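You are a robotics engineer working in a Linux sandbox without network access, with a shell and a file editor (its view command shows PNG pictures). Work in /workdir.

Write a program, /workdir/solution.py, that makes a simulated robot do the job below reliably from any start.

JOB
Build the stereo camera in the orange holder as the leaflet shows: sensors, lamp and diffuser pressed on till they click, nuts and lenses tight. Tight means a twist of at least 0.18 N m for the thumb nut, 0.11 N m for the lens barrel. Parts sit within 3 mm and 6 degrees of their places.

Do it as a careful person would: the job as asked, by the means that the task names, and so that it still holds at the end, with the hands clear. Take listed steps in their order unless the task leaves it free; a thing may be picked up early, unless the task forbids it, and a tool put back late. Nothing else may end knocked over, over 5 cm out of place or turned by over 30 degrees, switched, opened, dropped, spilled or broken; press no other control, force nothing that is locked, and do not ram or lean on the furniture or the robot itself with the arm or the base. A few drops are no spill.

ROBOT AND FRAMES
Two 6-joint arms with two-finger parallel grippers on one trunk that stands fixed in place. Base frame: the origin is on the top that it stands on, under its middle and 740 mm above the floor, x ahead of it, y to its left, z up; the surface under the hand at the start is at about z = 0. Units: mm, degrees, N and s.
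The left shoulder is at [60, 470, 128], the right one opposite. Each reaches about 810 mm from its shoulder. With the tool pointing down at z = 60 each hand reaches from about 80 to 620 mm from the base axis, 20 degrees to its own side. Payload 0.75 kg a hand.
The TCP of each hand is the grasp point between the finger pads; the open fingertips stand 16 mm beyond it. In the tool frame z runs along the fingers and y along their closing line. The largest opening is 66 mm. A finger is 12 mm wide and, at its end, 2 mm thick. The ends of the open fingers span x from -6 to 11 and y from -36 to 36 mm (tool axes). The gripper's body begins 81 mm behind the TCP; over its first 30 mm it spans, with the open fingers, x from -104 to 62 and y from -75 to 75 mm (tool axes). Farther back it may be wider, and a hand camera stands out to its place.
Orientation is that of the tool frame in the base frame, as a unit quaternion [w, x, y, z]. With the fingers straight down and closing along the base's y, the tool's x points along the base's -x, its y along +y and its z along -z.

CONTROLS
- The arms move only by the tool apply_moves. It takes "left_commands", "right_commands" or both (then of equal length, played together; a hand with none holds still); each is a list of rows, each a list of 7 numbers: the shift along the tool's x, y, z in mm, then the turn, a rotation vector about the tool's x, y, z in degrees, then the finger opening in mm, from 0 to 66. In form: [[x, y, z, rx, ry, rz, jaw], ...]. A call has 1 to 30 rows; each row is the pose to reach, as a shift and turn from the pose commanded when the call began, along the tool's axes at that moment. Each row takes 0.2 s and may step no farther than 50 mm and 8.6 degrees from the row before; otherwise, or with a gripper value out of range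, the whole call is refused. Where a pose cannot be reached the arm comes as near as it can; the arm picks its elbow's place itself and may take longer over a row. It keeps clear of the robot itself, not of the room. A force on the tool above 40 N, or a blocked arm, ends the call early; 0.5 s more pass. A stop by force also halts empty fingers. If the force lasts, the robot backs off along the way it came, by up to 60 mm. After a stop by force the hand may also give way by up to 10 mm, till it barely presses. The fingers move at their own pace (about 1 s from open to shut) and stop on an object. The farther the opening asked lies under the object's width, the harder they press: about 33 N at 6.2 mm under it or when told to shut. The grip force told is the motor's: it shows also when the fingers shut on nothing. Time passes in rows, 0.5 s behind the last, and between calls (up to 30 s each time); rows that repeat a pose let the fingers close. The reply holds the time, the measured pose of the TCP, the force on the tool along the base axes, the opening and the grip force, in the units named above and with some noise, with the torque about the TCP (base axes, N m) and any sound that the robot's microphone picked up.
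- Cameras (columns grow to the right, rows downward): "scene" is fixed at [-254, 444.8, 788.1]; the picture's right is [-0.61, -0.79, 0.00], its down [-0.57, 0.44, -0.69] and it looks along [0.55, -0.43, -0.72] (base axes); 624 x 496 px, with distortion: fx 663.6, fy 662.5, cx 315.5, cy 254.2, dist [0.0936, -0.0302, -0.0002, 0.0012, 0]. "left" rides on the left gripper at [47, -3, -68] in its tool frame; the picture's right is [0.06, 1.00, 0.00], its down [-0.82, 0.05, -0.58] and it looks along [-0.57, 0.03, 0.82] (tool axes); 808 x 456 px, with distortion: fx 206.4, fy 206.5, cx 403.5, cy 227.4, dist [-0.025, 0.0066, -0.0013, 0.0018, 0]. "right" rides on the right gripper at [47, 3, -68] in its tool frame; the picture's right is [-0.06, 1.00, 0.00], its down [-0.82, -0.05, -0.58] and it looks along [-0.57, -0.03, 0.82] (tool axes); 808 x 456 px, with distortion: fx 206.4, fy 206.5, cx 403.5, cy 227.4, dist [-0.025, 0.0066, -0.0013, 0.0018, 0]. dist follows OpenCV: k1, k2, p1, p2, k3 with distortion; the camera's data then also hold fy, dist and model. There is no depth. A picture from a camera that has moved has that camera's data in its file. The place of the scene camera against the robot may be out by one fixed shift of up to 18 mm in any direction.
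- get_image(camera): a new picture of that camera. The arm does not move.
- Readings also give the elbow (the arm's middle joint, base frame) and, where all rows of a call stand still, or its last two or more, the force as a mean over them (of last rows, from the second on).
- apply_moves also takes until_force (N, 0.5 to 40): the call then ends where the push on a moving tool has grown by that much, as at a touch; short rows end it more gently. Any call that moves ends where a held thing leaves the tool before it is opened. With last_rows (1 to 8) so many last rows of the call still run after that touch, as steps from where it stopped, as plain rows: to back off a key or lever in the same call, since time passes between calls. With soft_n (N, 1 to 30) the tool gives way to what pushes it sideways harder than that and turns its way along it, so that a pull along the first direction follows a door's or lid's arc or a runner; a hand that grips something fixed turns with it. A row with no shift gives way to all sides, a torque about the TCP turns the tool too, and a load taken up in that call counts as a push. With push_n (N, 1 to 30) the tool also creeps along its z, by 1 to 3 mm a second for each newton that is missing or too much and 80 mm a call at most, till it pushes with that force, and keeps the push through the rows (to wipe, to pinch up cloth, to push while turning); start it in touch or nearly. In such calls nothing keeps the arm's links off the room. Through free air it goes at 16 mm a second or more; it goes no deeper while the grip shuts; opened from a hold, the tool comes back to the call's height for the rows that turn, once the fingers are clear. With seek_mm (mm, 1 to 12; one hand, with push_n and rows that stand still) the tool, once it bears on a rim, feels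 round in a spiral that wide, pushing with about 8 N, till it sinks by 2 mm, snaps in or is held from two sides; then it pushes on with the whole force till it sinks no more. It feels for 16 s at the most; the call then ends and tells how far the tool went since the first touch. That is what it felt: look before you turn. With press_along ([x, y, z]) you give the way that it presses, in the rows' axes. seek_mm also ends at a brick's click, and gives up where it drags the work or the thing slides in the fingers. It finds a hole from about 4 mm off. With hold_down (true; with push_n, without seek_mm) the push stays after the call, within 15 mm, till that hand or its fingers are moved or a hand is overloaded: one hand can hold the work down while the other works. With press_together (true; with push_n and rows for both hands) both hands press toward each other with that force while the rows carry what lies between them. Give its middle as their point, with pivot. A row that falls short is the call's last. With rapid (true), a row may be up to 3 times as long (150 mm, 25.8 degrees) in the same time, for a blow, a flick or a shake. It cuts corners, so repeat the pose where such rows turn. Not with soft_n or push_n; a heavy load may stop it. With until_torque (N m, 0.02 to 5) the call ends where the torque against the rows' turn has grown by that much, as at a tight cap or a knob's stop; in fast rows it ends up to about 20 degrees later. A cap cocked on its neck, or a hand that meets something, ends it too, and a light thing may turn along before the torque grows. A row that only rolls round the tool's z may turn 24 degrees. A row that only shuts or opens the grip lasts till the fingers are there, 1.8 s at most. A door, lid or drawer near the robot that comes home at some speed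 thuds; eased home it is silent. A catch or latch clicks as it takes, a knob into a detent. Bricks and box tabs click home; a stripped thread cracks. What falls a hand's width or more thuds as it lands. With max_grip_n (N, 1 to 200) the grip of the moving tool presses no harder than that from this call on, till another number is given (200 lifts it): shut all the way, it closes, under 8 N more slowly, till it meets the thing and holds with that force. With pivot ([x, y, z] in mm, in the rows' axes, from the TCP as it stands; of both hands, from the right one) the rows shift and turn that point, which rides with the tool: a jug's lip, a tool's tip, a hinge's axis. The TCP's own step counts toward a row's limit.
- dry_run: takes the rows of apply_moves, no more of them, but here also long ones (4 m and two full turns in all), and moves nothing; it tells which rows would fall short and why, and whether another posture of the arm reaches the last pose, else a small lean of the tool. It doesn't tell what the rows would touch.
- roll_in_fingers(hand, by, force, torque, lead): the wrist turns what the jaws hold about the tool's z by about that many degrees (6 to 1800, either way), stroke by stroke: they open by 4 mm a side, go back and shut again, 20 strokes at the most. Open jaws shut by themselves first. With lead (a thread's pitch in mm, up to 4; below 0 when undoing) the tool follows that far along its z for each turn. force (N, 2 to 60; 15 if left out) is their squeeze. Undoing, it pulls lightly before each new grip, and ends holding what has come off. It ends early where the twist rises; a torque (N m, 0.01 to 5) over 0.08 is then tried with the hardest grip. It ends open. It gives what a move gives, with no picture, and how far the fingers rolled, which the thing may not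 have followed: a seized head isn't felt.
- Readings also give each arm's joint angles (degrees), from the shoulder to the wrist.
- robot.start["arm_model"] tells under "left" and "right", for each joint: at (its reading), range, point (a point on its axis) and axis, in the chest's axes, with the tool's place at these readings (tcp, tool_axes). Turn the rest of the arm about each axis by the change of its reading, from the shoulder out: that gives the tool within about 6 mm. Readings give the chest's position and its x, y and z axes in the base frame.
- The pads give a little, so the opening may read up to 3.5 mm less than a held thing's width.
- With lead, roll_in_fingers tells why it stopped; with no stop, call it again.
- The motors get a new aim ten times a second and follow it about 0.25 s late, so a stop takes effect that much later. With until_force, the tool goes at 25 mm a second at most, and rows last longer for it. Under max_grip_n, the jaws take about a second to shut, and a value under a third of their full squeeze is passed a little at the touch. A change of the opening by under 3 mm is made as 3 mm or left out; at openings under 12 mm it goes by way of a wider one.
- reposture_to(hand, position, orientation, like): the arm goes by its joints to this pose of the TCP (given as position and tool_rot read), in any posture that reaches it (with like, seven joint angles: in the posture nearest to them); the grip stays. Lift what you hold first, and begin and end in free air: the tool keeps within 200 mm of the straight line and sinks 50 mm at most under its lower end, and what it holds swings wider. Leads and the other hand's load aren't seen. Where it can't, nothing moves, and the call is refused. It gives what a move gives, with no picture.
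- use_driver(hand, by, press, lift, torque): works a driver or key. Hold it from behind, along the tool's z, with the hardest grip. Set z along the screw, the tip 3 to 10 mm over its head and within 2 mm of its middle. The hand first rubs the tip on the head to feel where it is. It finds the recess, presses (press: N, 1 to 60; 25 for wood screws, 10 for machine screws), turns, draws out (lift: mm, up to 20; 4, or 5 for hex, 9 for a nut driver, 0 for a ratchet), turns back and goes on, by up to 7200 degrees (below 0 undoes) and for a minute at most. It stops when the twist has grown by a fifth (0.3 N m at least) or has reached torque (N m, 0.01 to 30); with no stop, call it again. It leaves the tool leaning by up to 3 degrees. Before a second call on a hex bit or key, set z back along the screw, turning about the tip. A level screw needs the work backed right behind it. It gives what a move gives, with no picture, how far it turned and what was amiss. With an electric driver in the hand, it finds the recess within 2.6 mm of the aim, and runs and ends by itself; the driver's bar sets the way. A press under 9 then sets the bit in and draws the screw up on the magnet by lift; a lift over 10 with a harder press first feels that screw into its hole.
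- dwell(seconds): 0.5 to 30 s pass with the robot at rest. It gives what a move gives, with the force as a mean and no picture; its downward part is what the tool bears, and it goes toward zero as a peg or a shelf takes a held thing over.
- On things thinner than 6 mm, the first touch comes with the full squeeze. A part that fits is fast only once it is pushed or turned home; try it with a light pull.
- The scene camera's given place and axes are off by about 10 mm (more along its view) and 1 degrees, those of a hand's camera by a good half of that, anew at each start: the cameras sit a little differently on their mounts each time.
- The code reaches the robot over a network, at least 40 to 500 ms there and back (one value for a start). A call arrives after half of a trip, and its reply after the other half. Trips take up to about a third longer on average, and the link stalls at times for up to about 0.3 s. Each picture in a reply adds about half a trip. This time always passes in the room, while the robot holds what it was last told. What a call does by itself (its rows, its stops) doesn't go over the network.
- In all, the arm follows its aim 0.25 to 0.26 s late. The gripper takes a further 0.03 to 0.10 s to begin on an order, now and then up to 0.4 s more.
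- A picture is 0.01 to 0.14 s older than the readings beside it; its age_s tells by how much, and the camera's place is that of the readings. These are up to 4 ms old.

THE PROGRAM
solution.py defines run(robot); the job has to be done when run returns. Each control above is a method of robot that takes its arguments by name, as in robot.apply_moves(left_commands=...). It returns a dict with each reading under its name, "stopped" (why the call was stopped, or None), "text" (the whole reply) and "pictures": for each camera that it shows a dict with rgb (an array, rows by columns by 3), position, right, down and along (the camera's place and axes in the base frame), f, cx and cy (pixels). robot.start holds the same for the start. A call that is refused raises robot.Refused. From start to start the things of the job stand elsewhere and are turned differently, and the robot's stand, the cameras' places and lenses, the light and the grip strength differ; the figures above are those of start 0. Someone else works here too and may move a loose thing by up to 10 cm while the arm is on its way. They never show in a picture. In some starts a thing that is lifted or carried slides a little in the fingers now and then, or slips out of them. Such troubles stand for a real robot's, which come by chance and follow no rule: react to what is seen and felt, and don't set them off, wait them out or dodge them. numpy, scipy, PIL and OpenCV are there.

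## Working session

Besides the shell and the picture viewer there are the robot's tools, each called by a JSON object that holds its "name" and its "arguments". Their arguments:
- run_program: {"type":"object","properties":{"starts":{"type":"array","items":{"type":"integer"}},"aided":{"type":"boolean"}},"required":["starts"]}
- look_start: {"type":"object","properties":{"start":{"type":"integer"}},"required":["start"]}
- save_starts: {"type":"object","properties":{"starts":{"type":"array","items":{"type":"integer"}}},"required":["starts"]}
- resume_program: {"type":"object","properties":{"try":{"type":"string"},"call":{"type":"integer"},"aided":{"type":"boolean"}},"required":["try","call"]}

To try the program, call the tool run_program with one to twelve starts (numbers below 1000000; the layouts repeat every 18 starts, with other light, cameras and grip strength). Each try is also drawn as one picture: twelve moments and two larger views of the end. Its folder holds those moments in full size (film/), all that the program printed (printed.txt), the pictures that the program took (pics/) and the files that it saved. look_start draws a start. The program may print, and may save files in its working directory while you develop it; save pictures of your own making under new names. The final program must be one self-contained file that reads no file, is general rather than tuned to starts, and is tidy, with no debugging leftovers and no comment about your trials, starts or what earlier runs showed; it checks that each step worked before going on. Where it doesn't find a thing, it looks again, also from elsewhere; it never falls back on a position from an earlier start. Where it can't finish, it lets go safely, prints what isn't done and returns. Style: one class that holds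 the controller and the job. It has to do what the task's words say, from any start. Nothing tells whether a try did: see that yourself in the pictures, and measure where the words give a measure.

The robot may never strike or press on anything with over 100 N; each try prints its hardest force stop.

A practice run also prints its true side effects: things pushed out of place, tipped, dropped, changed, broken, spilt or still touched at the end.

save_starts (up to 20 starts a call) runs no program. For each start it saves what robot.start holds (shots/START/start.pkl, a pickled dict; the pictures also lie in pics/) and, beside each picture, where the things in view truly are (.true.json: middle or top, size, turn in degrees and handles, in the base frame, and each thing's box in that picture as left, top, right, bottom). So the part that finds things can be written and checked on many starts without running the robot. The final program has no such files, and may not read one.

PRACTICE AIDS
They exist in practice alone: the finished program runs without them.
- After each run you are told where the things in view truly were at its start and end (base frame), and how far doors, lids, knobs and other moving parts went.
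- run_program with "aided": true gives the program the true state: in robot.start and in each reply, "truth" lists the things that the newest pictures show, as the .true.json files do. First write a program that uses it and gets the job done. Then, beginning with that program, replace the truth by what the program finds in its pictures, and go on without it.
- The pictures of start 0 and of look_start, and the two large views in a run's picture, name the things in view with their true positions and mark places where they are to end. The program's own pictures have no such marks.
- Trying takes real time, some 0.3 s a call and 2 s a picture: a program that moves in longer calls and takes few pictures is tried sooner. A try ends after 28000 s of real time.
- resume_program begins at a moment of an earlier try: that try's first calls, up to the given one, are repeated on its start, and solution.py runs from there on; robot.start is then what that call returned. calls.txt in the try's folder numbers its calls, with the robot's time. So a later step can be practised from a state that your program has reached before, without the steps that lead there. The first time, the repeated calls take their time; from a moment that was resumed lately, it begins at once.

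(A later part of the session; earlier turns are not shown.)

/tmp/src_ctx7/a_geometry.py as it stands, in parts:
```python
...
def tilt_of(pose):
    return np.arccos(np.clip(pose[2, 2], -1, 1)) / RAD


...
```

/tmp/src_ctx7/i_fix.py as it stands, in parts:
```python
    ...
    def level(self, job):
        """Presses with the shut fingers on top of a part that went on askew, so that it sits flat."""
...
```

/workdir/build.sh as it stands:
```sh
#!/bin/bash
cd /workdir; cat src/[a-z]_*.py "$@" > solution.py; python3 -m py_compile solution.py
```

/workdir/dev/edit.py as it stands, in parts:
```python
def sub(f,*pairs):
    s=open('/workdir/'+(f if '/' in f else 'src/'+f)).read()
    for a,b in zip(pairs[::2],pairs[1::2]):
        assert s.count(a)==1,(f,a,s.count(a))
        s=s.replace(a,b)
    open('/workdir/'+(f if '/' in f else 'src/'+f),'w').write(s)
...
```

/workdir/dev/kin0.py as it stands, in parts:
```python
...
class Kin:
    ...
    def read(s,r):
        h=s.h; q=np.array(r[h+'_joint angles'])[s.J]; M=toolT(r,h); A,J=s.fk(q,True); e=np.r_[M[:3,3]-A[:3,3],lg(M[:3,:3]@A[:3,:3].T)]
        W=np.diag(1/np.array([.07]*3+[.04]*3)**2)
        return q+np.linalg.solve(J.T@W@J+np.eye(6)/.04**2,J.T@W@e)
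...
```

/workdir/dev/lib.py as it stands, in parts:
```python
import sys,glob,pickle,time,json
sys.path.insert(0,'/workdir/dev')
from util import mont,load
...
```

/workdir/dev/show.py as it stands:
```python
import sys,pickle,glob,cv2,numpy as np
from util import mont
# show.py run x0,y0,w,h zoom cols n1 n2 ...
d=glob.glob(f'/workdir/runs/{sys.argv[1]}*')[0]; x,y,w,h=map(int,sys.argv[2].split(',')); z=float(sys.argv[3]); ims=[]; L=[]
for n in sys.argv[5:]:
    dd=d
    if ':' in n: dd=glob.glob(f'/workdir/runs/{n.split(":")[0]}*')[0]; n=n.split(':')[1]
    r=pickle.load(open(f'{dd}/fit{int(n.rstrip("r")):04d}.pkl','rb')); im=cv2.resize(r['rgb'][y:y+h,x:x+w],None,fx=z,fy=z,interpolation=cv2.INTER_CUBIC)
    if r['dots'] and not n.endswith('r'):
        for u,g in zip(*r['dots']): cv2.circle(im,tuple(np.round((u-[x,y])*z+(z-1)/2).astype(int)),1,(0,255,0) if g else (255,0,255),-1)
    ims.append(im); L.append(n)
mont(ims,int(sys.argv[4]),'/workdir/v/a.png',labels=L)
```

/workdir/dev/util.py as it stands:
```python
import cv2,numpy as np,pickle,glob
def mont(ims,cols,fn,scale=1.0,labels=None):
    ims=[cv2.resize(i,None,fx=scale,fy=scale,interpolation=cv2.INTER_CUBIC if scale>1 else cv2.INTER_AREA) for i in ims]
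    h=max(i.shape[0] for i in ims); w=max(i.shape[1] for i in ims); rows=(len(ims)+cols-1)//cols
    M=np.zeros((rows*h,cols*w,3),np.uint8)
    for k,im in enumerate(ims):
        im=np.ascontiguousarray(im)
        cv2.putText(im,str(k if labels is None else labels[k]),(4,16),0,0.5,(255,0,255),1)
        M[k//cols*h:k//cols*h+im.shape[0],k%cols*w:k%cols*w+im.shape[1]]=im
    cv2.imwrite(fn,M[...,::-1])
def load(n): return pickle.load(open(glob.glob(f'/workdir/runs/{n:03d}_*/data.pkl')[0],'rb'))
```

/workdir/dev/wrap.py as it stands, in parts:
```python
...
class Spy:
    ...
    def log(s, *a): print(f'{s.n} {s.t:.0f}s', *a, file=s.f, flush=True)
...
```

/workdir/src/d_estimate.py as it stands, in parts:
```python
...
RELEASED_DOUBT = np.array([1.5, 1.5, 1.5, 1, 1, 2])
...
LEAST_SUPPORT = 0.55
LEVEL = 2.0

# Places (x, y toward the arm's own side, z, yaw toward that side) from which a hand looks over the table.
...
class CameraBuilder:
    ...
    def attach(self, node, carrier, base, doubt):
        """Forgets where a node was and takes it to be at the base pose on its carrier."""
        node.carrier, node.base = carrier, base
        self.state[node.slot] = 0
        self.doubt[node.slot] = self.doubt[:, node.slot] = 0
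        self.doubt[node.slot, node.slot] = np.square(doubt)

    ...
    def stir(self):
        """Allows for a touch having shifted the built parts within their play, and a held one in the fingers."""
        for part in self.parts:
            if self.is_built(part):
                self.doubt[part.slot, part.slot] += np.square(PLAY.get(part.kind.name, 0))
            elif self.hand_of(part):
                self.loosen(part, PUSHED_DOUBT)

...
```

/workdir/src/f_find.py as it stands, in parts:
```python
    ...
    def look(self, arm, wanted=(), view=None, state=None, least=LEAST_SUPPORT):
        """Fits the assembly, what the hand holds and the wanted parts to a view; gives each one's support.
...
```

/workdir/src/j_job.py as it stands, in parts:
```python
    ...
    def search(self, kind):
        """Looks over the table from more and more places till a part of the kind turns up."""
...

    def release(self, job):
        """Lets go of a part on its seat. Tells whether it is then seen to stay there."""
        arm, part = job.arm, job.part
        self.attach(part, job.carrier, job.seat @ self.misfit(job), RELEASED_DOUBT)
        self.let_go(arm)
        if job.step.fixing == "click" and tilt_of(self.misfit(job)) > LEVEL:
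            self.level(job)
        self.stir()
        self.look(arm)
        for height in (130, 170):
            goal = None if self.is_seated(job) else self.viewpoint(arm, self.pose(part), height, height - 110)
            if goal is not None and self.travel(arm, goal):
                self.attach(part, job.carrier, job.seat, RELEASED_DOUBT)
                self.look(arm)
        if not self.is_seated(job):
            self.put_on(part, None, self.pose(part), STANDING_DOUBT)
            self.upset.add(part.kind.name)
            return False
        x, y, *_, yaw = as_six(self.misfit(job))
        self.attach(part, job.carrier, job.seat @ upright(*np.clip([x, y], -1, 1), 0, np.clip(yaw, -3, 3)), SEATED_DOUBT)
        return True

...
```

```bash
cd /workdir; grep -v "fit" runs/045_start73/log.txt | cut -c1-150; cd dev; python3 show.py 044_start75 324,110,160,160 2.4 4 472 472r 491 501 045_start73:500 045_start73:500r $(ls ../runs/045_start73/fit* | sed 's/.*fit0*//; s/.pkl//' | tail -2 | sed 's/^/045_start73:/')
```

```text
500 983s    now [ 0.3  0.2  0.1 -0.  -0.  -0. ] F[ 4. -5.  2.] w31.0 g0.0
500 983s    truth [340, 130]z45 132 t2 [339, 130]z61 38 t2
505 992s bear_down l 9 -> 24.2 F[ 4. -4.  5.] w0.0 g25.3
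508 998s level  -> None 
509 998s    now [-0.1  0.1  0.2 -0.1 -0.1 -0. ] F[-1.  0. -2.] w31.0 g0.1
509 998s    truth [340, 130]z45 132 t0 [340, 130]z61 38 t0
514 1008s bear_down l 9 -> 26.1 F[-1.  2.  2.] w0.0 g25.0
517 1014s level  -> None 
518 1014s    now [-0.2  0.1  0.2 -0.1 -0.1 -0. ] F[ 3. -3.  1.] w31.0 g0.1
518 1014s    truth [340, 130]z45 132 t0 [340, 130]z61 38 t0
523 1024s bear_down l 9 -> 25.3 F[ 2. -1.  0.] w0.0 g25.3
526 1031s level  -> None 
527 1031s    now [-0.2  0.2  0.2 -0.1 -0.1 -0. ] F[ 0. -0. -2.] w31.0 g0.1
527 1031s    truth [340, 130]z45 132 t0 [340, 130]z61 38 t0
527 1031s END
```

View /workdir/v/a.png

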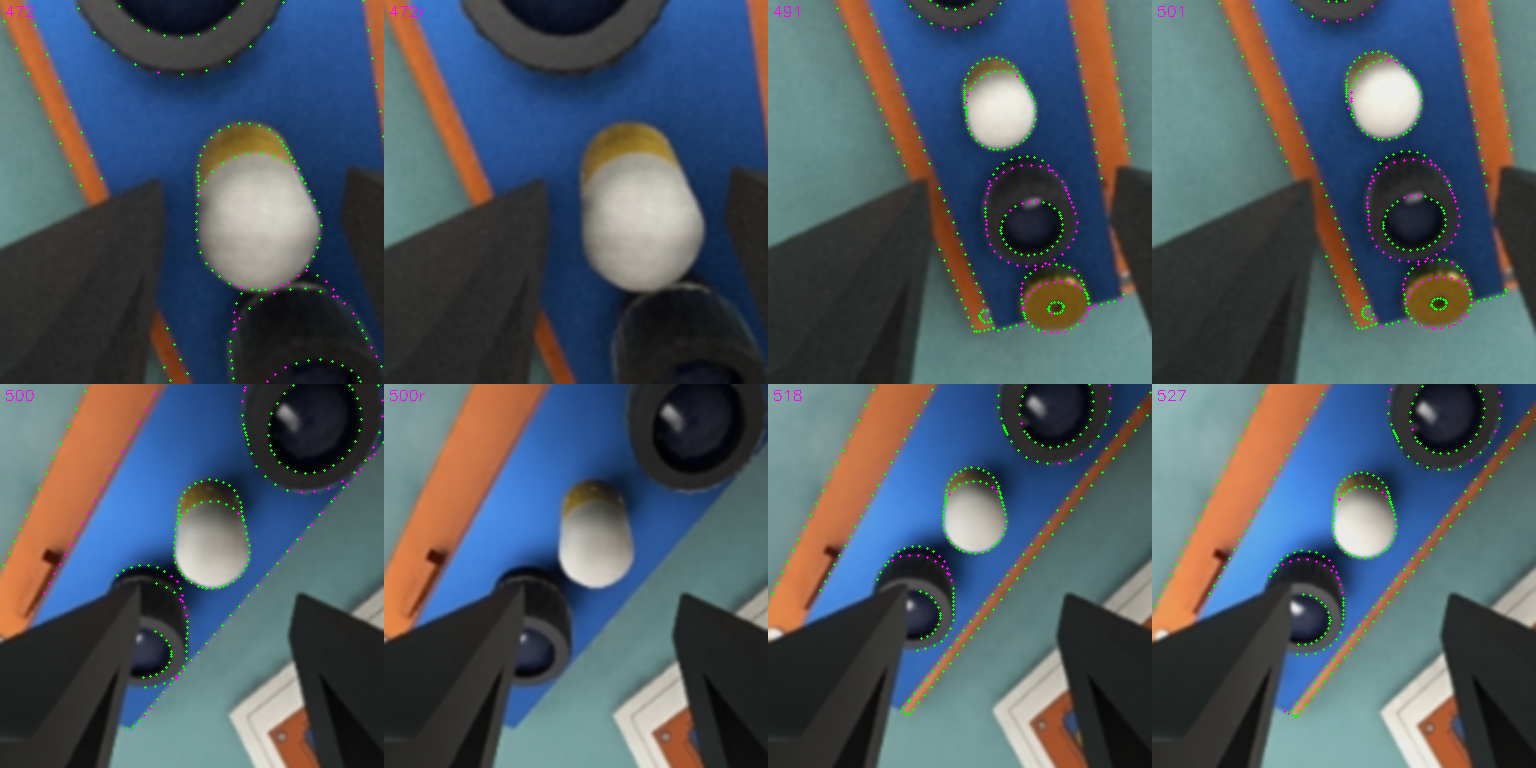

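```bash
cd /workdir; python3 - <<'E'
import glob,re,numpy as np,collections
R=collections.defaultdict(list)
for f in sorted(glob.glob('/workdir/runs/03[3-8]*/log.txt')):
    L=open(f).read().split('\n'); lev=False
    for i,l in enumerate(L):
        if 'MARK high' in l: lev=False
        if ' level ' in l: lev=True
        m=re.search(r'seated (\w+) (sensor|lamp|diffuser) \S+ \[(.*?)\]',l)
        if m and 'truth' in L[i+1]:
            v=np.array(m[3].split(),float); ts=[int(t) for z,t in re.findall(r'z(\d+) \S+ t(\d+)',L[i+1]) if int(z)>15]
            if ts: R[m[2]].append((max(ts),round(float(np.hypot(*v[:2])),1),float(v[2]),round(float(np.hypot(*v[3:5])),1),'L'*lev))
for k,v in R.items(): print(k,' '.join(f't{a}:{b}/{c}/{d}{e}' for a,b,c,d,e in sorted(v)))
E
```

```text
sensor t0:0.0/0.2/0.1L t0:0.0/0.3/0.0L t0:0.0/0.3/0.0L t0:0.0/0.3/0.1L t0:0.0/0.3/0.9 t0:0.1/-0.0/0.4 t0:0.1/0.1/0.1L t0:0.1/0.2/0.1L t0:0.1/0.3/0.1L t0:0.1/0.3/0.1L t0:0.1/0.3/0.1L t0:0.1/0.3/0.1L t0:0.1/0.3/0.3 t0:0.1/0.3/0.3 t0:0.1/0.3/0.6 t0:0.1/0.4/0.1L t0:0.1/0.4/0.1L t0:0.1/0.4/0.2L t0:0.1/0.5/0.1L t0:0.1/0.6/0.2 t0:0.2/0.0/0.4 t0:0.2/0.4/0.0L t0:0.2/0.4/0.6 t0:0.2/0.5/0.6 t0:0.2/0.5/0.6 t0:0.2/0.6/0.6 t0:0.2/0.7/0.4 t0:0.2/0.8/0.6 t0:0.3/-0.1/1.6 t0:0.3/-0.0/0.9 t0:0.3/0.2/1.3 t0:0.3/0.5/0.7 t0:0.3/0.6/0.6 t0:0.3/0.7/0.8 t0:0.4/0.1/0.5 t0:0.4/0.8/0.7 t0:0.4/0.9/0.4 t0:1.1/-0.0/0.1L
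lamp t0:0.0/0.0/0.2L t0:0.1/-0.1/0.3L t0:0.1/0.0/0.1L t0:0.1/0.0/0.4L t0:0.1/0.1/0.1L t0:0.1/0.1/0.1L t0:0.1/0.1/0.1L t0:0.1/0.1/0.1L t0:0.1/0.1/0.2L t0:0.1/0.1/0.2L t0:0.1/0.1/0.3L t0:0.4/1.0/0.4 t1:0.4/0.9/1.1 t1:0.4/2.2/1.2 t1:0.5/1.3/0.9 t1:0.6/1.5/1.1 t2:0.4/1.5/1.3 t4:0.4/1.5/1.9
diffuser t0:0.1/0.7/0.0L t0:0.1/0.7/0.1L t0:0.1/0.8/0.1 t0:0.1/2.1/0.7 t0:0.2/1.7/0.3 t0:0.3/0.4/0.1L t0:0.3/0.6/0.5 t0:0.3/0.9/0.1L t0:0.3/2.2/0.6 t0:0.4/0.2/0.1L t0:0.4/0.4/0.2L t0:0.6/0.3/0.2L t1:0.3/1.3/1.0 t1:0.3/1.5/0.1 t1:0.4/2.1/0.4 t1:0.5/2.0/0.4 t2:0.1/-0.0/0.6 t5:1.1/2.8/0.4
```

```bash
cd /workdir; cat > /tmp/e1.py <<'E'
import sys; sys.path.insert(0,'/workdir/dev')
from edit import *
sub('j_job.py','''        if job.step.fixing == "click" and tilt_of(self.misfit(job)) > LEVEL:
            self.level(job)
        self.stir()
        self.look(arm)
''','''        self.stir()
        self.look(arm)
        for _ in range(3):
            if job.step.fixing == "click" and self.is_askew(job):
                self.level(job)
''','''    def release(self, job):''','''    def is_askew(self, job):
        misfit = self.misfit(job)
        return tilt_of(misfit) > 2 or norm(misfit[:3, 3]) > 1.1

    def release(self, job):''')
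sub('d_estimate.py','LEVEL = 2.0\n','')
sub('i_fix.py','''        self.attach(part, job.carrier, job.seat, RELEASED_DOUBT)

    def roll''','''        self.attach(part, job.carrier, job.seat, RELEASED_DOUBT)
        self.look(arm)

    def roll''')
E
python3 /tmp/e1.py; grep -n "LEVEL" src/*.py; cat dev/exp25.py; ./build.sh dev/wrap.py dev/full.py
```

```text
src/c_vision.py:6:MAP_LEVEL, MAP_HALF = 6.0, 400
src/c_vision.py:142:    points = np.dstack([offsets, np.full(offsets.shape[:2], MAP_LEVEL - eye[2])]) @ camera[:3, :3]
src/c_vision.py:151:    return chart.eye[:2] + rays[:, :2] * (MAP_LEVEL - chart.eye[2]) / rays[:, 2:] - chart.corner
class Tip(Dev):
    def put_tipped(s, arm):
        part = s.held_by(arm)
        attitude = max((pointing_down() @ leaning(lean) @ s.hold_of(arm, part) for lean in range(-MOST_LEAN, MOST_LEAN + 1)), key=tilt_of)
        attitude = resting(part.kind, attitude)
        for spot in s.free_spots(part, s.arms):
            job = Job(arm, part, None, s.seat_for(arm, part, None, spot, attitude), None)
            if job.seat is not None and s.travel(arm, s.goal_for(job, 35)) or not s.holds(arm): break
        s.check_hold(arm, part)
        s.glide(arm, s.goal_for(job, -1.5), pace=4); s.bear_down(arm, 4)
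        s.leave_behind(arm); s.upset.add(part.kind.name)
    def leave_behind(s, arm):
        p = s.pose(s.held_by(arm)); s.log('PUT tilt', round(tilt_of(p)), 'tool', round(180 - tilt_of(s.pose(arm.tool))), 'at', p[:3, 3].round()); Dev.leave_behind(s, arm)
    def inspect(s, arm, part):
        r = Dev.inspect(s, arm, part)
        if r:
            p = s.pose(part); t = min([t for t in s.robot.truth if part.kind.name in t['name']], key=lambda t: norm(np.array(t['centre'][:2]) - p[:2, 3]))
            s.log('SEEN', part.kind.name, round(tilt_of(p)), 'yaw', round(yaw_of(p)), 'true', t['tilt'], t['centre'])
        else: s.log('SEEN not', part.kind.name)
        return r
def run(robot):
    import traceback
    c = Tip(robot)
    try:
        c.survey()
        start = int(os.getcwd().split('start')[-1])
        kinds = [NUT, LENS, LAMP, DIFFUSER, SENSOR]
        for kind in (kinds + kinds)[start % 5 * 1:][:3]:
            c.search(kind)
            part = min(c.loose(kind), key=lambda p: abs(min(radius_of(a.chain, c.pose(p)) for a in c.arms) - 380))
            def grips_for(part):
                if tipping_of(c.pose(part)) == 0: return [Grip(11 if kind is LENS else 3, GRIPS[kind.name].width, GRIPS[kind.name].yaws, (l, -l)) for l in (40, 30)]
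                return [g._replace(leans=(-g.leans[0],)) for g in c.grips_to_move(part)]
            for k in range(1 + (kind in (LENS, SENSOR) and start % 2)):
                arms = sorted(c.arms, key=lambda arm: radius_of(arm.chain, c.pose(part)))
                arm = next((arm for grip in grips_for(part) for arm in arms if c.first_grip(arm, part, [grip])), arms[0])
                if c.fetch(arm, part, grips_for): c.put_tipped(arm)
            if part.base is None: continue
            c.put_on(part, None, upright(*c.pose(part)[:2, 3]), STANDING_DOUBT); c.log('RECOVER', kind.name)
            for k in range(6):
                c.empty_hands()
                if part.base is None: c.log('LOST'); break
                if not tipping_of(c.pose(part)):
                    arm = min(c.arms, key=lambda arm: radius_of(arm.chain, c.pose(part))); c.make_room(arm); arm.jaw = 66
                    if c.inspect(arm, part) and not tipping_of(c.pose(part)): c.log('STANDS after', k); break
                if part.base is not None: c.bring_near(part)
        c.stand_clear(); c.log('END')
    except Exception: c.log('CRASH', traceback.format_exc()[-1500:]); print('DEV CRASH')
```

```bash
cd /workdir; sed -i 's/for kind in (kinds + kinds)\[start % 5 \* 1:\]\[:3\]:/for kind in (DIFFUSER, DIFFUSER):/' dev/exp25.py; ./build.sh dev/wrap.py dev/exp25.py
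```

```text
(no output)
```

{"name": "run_program", "arguments": {"starts": [1,2,3,13], "aided": true}}

```text
start 1: the program ran to its end; ended at 265 s after 97 calls; force stops 0; side effects: none; picture: runs/046_start1/film.png
truly, at the start (base frame, mm): camera housing middle [47.0, 264.0, 24.0], turned -12.0 degrees; camera board middle [339.0, 405.0, 8.0], turned -62.0 degrees; camera cover middle [477.0, -189.0, 15.0], turned 112.0 degrees; image sensor middle [510.0, 521.0, 7.0], turned 117.0 degrees; thumb nut middle [275.0, 280.0, 6.0], turned 168.0 degrees; lens barrel middle [259.0, -265.0, 14.0], turned -164.0 degrees; image sensor middle [277.0, 192.0, 7.0], turned -141.0 degrees; thumb nut middle [247.0, 87.0, 6.0], turned -35.0 degrees; lens barrel middle [155.0, 132.0, 14.0], turned -11.0 degrees; fill lamp middle [237.0, -108.0, 11.0], turned -178.0 degrees; lamp diffuser middle [229.0, -26.0, 8.0], turned 26.0 degrees; camera leaflet middle [534.0, 234.0, 133.0], turned -94.0 degrees
truly, at the end (base frame, mm): camera housing middle [47.0, 264.0, 24.0], turned -12.0 degrees; camera board middle [339.0, 405.0, 8.0], turned -62.0 degrees; camera cover middle [477.0, -189.0, 15.0], turned 112.0 degrees; image sensor middle [510.0, 521.0, 7.0], turned 117.0 degrees; thumb nut middle [275.0, 280.0, 6.0], turned 168.0 degrees; lens barrel middle [259.0, -265.0, 14.0], turned -164.0 degrees; image sensor middle [277.0, 192.0, 7.0], turned -141.0 degrees; thumb nut middle [247.0, 87.0, 6.0], turned -35.0 degrees; lens barrel middle [155.0, 132.0, 14.0], turned -11.0 degrees; fill lamp middle [237.0, -108.0, 11.0], turned -178.0 degrees; lamp diffuser middle [191.0, 2.0, 8.0], turned 133.0 degrees; camera leaflet middle [534.0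, 234.0, 133.0], turned -94.0 degrees

start 2: the program ran to its end; ended at 196 s after 73 calls; force stops 0; side effects: none; picture: runs/046_start2/film.png
truly, at the start (base frame, mm): camera housing middle [101.0, 276.0, 24.0], turned -92.0 degrees; camera board middle [448.0, 355.0, 8.0], turned 4.0 degrees; camera cover middle [403.0, -389.0, 15.0], turned 142.0 degrees; image sensor middle [259.0, 91.0, 7.0], turned -145.0 degrees; thumb nut middle [130.0, -203.0, 6.0], turned 159.0 degrees; lens barrel middle [172.0, -97.0, 14.0], turned -87.0 degrees; image sensor middle [374.0, 163.0, 7.0], turned 77.0 degrees; thumb nut middle [165.0, -152.0, 6.0], turned -119.0 degrees; lens barrel middle [251.0, 12.0, 14.0], turned 91.0 degrees; fill lamp middle [378.0, -214.0, 11.0], turned -160.0 degrees; lamp diffuser middle [268.0, -323.0, 8.0], turned -180.0 degrees; camera leaflet middle [571.0, -40.0, 133.0], turned -90.0 degrees
truly, at the end (base frame, mm): camera housing middle [101.0, 276.0, 24.0], turned -92.0 degrees; camera board middle [448.0, 355.0, 8.0], turned 4.0 degrees; camera cover middle [403.0, -389.0, 15.0], turned 142.0 degrees; image sensor middle [259.0, 91.0, 7.0], turned -145.0 degrees; thumb nut middle [130.0, -203.0, 6.0], turned 159.0 degrees; lens barrel middle [172.0, -97.0, 14.0], turned -87.0 degrees; image sensor middle [374.0, 163.0, 7.0], turned 77.0 degrees; thumb nut middle [165.0, -152.0, 6.0], turned -119.0 degrees; lens barrel middle [251.0, 12.0, 14.0], turned 91.0 degrees; fill lamp middle [378.0, -214.0, 11.0], turned -160.0 degrees; lamp diffuser middle [195.0, 3.0, 8.0], turned 133.0 degrees

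start 3: the program ran to its end; ended at 298 s after 112 calls; force stops 0; side effects: none; picture: runs/046_start3/film.png
truly, at the start (base frame, mm): camera housing middle [200.0, 130.0, 24.0], turned 120.0 degrees; camera board middle [407.0, 347.0, 8.0], turned 76.0 degrees; camera cover middle [568.0, -343.0, 15.0], turned 161.0 degrees; image sensor middle [309.0, -12.0, 7.0], turned -111.0 degrees; thumb nut middle [195.0, -48.0, 6.0], turned 89.0 degrees; lens barrel middle [390.0, -172.0, 14.0], turned 3.0 degrees; image sensor middle [557.0, 274.0, 7.0], turned -71.0 degrees; thumb nut middle [332.0, -137.0, 6.0], turned -129.0 degrees; lens barrel middle [155.0, -314.0, 14.0], turned -89.0 degrees; fill lamp middle [315.0, -404.0, 11.0], turned 146.0 degrees; lamp diffuser middle [361.0, -287.0, 8.0], turned 33.0 degrees; camera leaflet middle [639.0, -20.0, 133.0], turned -90.0 degrees
truly, at the end (base frame, mm): camera housing middle [200.0, 130.0, 24.0], turned 120.0 degrees; camera board middle [407.0, 347.0, 8.0], turned 76.0 degrees; camera cover middle [568.0, -343.0, 15.0], turned 161.0 degrees; image sensor middle [309.0, -12.0, 7.0], turned -111.0 degrees; thumb nut middle [195.0, -48.0, 6.0], turned 89.0 degrees; lens barrel middle [390.0, -172.0, 14.0], turned 3.0 degrees; image sensor middle [557.0, 274.0, 7.0], turned -71.0 degrees; thumb nut middle [332.0, -137.0, 6.0], turned -129.0 degrees; lens barrel middle [155.0, -314.0, 14.0], turned -89.0 degrees; fill lamp middle [315.0, -404.0, 11.0], turned 146.0 degrees; lamp diffuser middle [177.0, 3.0, 8.0], turned 17.0 degrees

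start 13: the program ran to its end; ended at 254 s after 90 calls; force stops 0; side effects: none; picture: runs/046_start13/film.png
truly, at the start (base frame, mm): camera housing middle [477.0, 365.0, 24.0], turned 36.0 degrees; camera board middle [153.0, 69.0, 8.0], turned 40.0 degrees; camera cover middle [344.0, -206.0, 15.0], turned 83.0 degrees; image sensor middle [106.0, 276.0, 7.0], turned -146.0 degrees; thumb nut middle [407.0, -353.0, 6.0], turned -169.0 degrees; lens barrel middle [80.0, -120.0, 14.0], turned 66.0 degrees; image sensor middle [180.0, 188.0, 7.0], turned -175.0 degrees; thumb nut middle [357.0, 7.0, 6.0], turned -80.0 degrees; lens barrel middle [423.0, -265.0, 14.0], turned 3.0 degrees; fill lamp middle [201.0, -275.0, 11.0], turned 72.0 degrees; lamp diffuser middle [202.0, -101.0, 8.0], turned 82.0 degrees; camera leaflet middle [529.0, 33.0, 133.0], turned -94.0 degrees
truly, at the end (base frame, mm): camera housing middle [477.0, 365.0, 24.0], turned 36.0 degrees; camera board middle [153.0, 69.0, 8.0], turned 40.0 degrees; camera cover middle [344.0, -206.0, 15.0], turned 83.0 degrees; image sensor middle [106.0, 276.0, 7.0], turned -146.0 degrees; thumb nut middle [407.0, -353.0, 6.0], turned -169.0 degrees; lens barrel middle [80.0, -120.0, 14.0], turned 66.0 degrees; image sensor middle [180.0, 188.0, 7.0], turned -175.0 degrees; thumb nut middle [357.0, 7.0, 6.0], turned -80.0 degrees; lens barrel middle [423.0, -265.0, 14.0], turned 3.0 degrees; fill lamp middle [201.0, -275.0, 11.0], turned 72.0 degrees; lamp diffuser middle [184.0, 4.0, 9.0], turned -167.0 degrees
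```

```bash
cd /workdir && ls && ls runs | tail -20 && grep "SEEN\|PUT\|STANDS\|LOST\|RECOVER" runs/046_*/log.txt | cut -c1-220 | head -80
```

```text
__pycache__
build.sh
dev
pics
runs
shots
solution.py
src
start0
v
040_start80
041_start72
041_start75
041_start78
041_start80
042_start75
042_start78
042_start80
042_start85
042_start86
043_start79
043_start86
043_start87
043_start88
044_start75
045_start73
046_start1
046_start13
046_start2
046_start3
runs/046_start1/log.txt:17 44s SEEN diffuser 0 yaw -178 true 0 [229.0, -26.0, 8.0]
runs/046_start1/log.txt:30 76s PUT tilt 80 tool 40 at [177.   7.   8.]
runs/046_start1/log.txt:32 80s RECOVER diffuser
runs/046_start1/log.txt:35 92s SEEN diffuser 90 yaw -59 true 90 [176.0, 0.0, 9.0]
runs/046_start1/log.txt:38 104s SEEN diffuser 90 yaw -60 true 90 [176.0, 0.0, 9.0]
runs/046_start1/log.txt:50 136s PUT tilt 10 tool 40 at [182.  -1.  -0.]
runs/046_start1/log.txt:54 144s SEEN diffuser 0 yaw 90 true 0 [176.0, 0.0, 8.0]
runs/046_start1/log.txt:54 144s STANDS after 1
runs/046_start1/log.txt:56 149s SEEN diffuser 0 yaw 90 true 0 [176.0, 0.0, 8.0]
runs/046_start1/log.txt:69 186s PUT tilt 80 tool 40 at [174.   3.   7.]
runs/046_start1/log.txt:71 190s RECOVER diffuser
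runs/046_start1/log.txt:74 200s SEEN diffuser 90 yaw -30 true 90 [175.0, 0.0, 9.0]
runs/046_start1/log.txt:76 204s SEEN diffuser 90 yaw -29 true 90 [175.0, 0.0, 9.0]
runs/046_start1/log.txt:89 245s PUT tilt 10 tool 40 at [197.   1.   2.]
runs/046_start1/log.txt:93 253s SEEN diffuser 0 yaw 85 true 0 [191.0, 2.0, 8.0]
runs/046_start1/log.txt:93 253s STANDS after 1
runs/046_start13/log.txt:17 46s SEEN diffuser 0 yaw -178 true 0 [202.0, -101.0, 8.0]
runs/046_start13/log.txt:29 80s PUT tilt 80 tool 33 at [178.   7.   6.]
runs/046_start13/log.txt:31 85s RECOVER diffuser
runs/046_start13/log.txt:34 96s SEEN diffuser 180 yaw 91 true 180 [184.0, -17.0, 8.0]
runs/046_start13/log.txt:37 109s SEEN diffuser 180 yaw 88 true 180 [184.0, -17.0, 8.0]
runs/046_start13/log.txt:49 143s PUT tilt 100 tool 40 at [183.  -6.  10.]
runs/046_start13/log.txt:53 151s SEEN diffuser 90 yaw 105 true 90 [177.0, 2.0, 9.0]
runs/046_start13/log.txt:63 178s PUT tilt 18 tool 40 at [182.  -3.   2.]
runs/046_start13/log.txt:67 187s SEEN diffuser 0 yaw 91 true 0 [180.0, -2.0, 8.0]
runs/046_start13/log.txt:67 187s STANDS after 2
runs/046_start13/log.txt:69 192s SEEN diffuser 0 yaw 88 true 0 [180.0, -2.0, 8.0]
runs/046_start13/log.txt:81 226s PUT tilt 80 tool 40 at [178.   9.  10.]
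runs/046_start13/log.txt:83 230s RECOVER diffuser
runs/046_start13/log.txt:86 241s SEEN diffuser 0 yaw 14 true 91 [184.0, 4.0, 9.0]
runs/046_start13/log.txt:86 241s STANDS after 0
runs/046_start2/log.txt:17 42s SEEN diffuser 0 yaw -177 true 0 [268.0, -323.0, 8.0]
runs/046_start2/log.txt:28 69s PUT tilt 80 tool 40 at [177.   8.   9.]
runs/046_start2/log.txt:30 74s RECOVER diffuser
runs/046_start2/log.txt:33 86s SEEN diffuser 0 yaw 35 true 90 [181.0, 6.0, 9.0]
runs/046_start2/log.txt:33 86s STANDS after 0
runs/046_start2/log.txt:35 90s SEEN diffuser 0 yaw 30 true 90 [181.0, 6.0, 9.0]
runs/046_start2/log.txt:47 123s PUT tilt 80 tool 40 at [178.  -8.  11.]
runs/046_start2/log.txt:49 128s RECOVER diffuser
runs/046_start2/log.txt:52 138s SEEN diffuser 90 yaw 167 true 90 [177.0, 3.0, 9.0]
runs/046_start2/log.txt:54 143s SEEN diffuser 90 yaw 164 true 90 [177.0, 3.0, 9.0]
runs/046_start2/log.txt:64 169s PUT tilt 30 tool 40 at [200.   1.   5.]
runs/046_start2/log.txt:69 184s SEEN diffuser 0 yaw 179 true 0 [195.0, 3.0, 8.0]
runs/046_start2/log.txt:69 184s STANDS after 1
runs/046_start3/log.txt:17 41s SEEN diffuser 0 yaw 175 true 0 [361.0, -287.0, 8.0]
runs/046_start3/log.txt:29 71s PUT tilt 80 tool 34 at [177.   7.   6.]
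runs/046_start3/log.txt:31 76s RECOVER diffuser
runs/046_start3/log.txt:34 86s SEEN diffuser 180 yaw 90 true 180 [184.0, -19.0, 8.0]
runs/046_start3/log.txt:37 100s SEEN diffuser 180 yaw 93 true 180 [184.0, -19.0, 8.0]
runs/046_start3/log.txt:49 131s PUT tilt 100 tool 41 at [183.  -6.  10.]
runs/046_start3/log.txt:53 139s SEEN diffuser 90 yaw 104 true 90 [180.0, 0.0, 9.0]
runs/046_start3/log.txt:66 169s PUT tilt 18 tool 40 at [181.  -2.   2.]
runs/046_start3/log.txt:70 177s SEEN diffuser 0 yaw 179 true 0 [179.0, 0.0, 8.0]
runs/046_start3/log.txt:70 177s STANDS after 2
runs/046_start3/log.txt:72 183s SEEN diffuser 0 yaw 91 true 0 [179.0, 0.0, 8.0]
runs/046_start3/log.txt:84 214s PUT tilt 80 tool 40 at [161.  22.   8.]
runs/046_start3/log.txt:86 219s RECOVER diffuser
runs/046_start3/log.txt:89 229s SEEN diffuser 90 yaw -59 true 90 [163.0, 14.0, 9.0]
runs/046_start3/log.txt:92 242s SEEN diffuser 90 yaw -60 true 90 [163.0, 14.0, 9.0]
runs/046_start3/log.txt:102 268s PUT tilt 10 tool 40 at [178.   3.   1.]
runs/046_start3/log.txt:108 286s SEEN diffuser 0 yaw -179 true 0 [177.0, 3.0, 8.0]
runs/046_start3/log.txt:108 286s STANDS after 1
```

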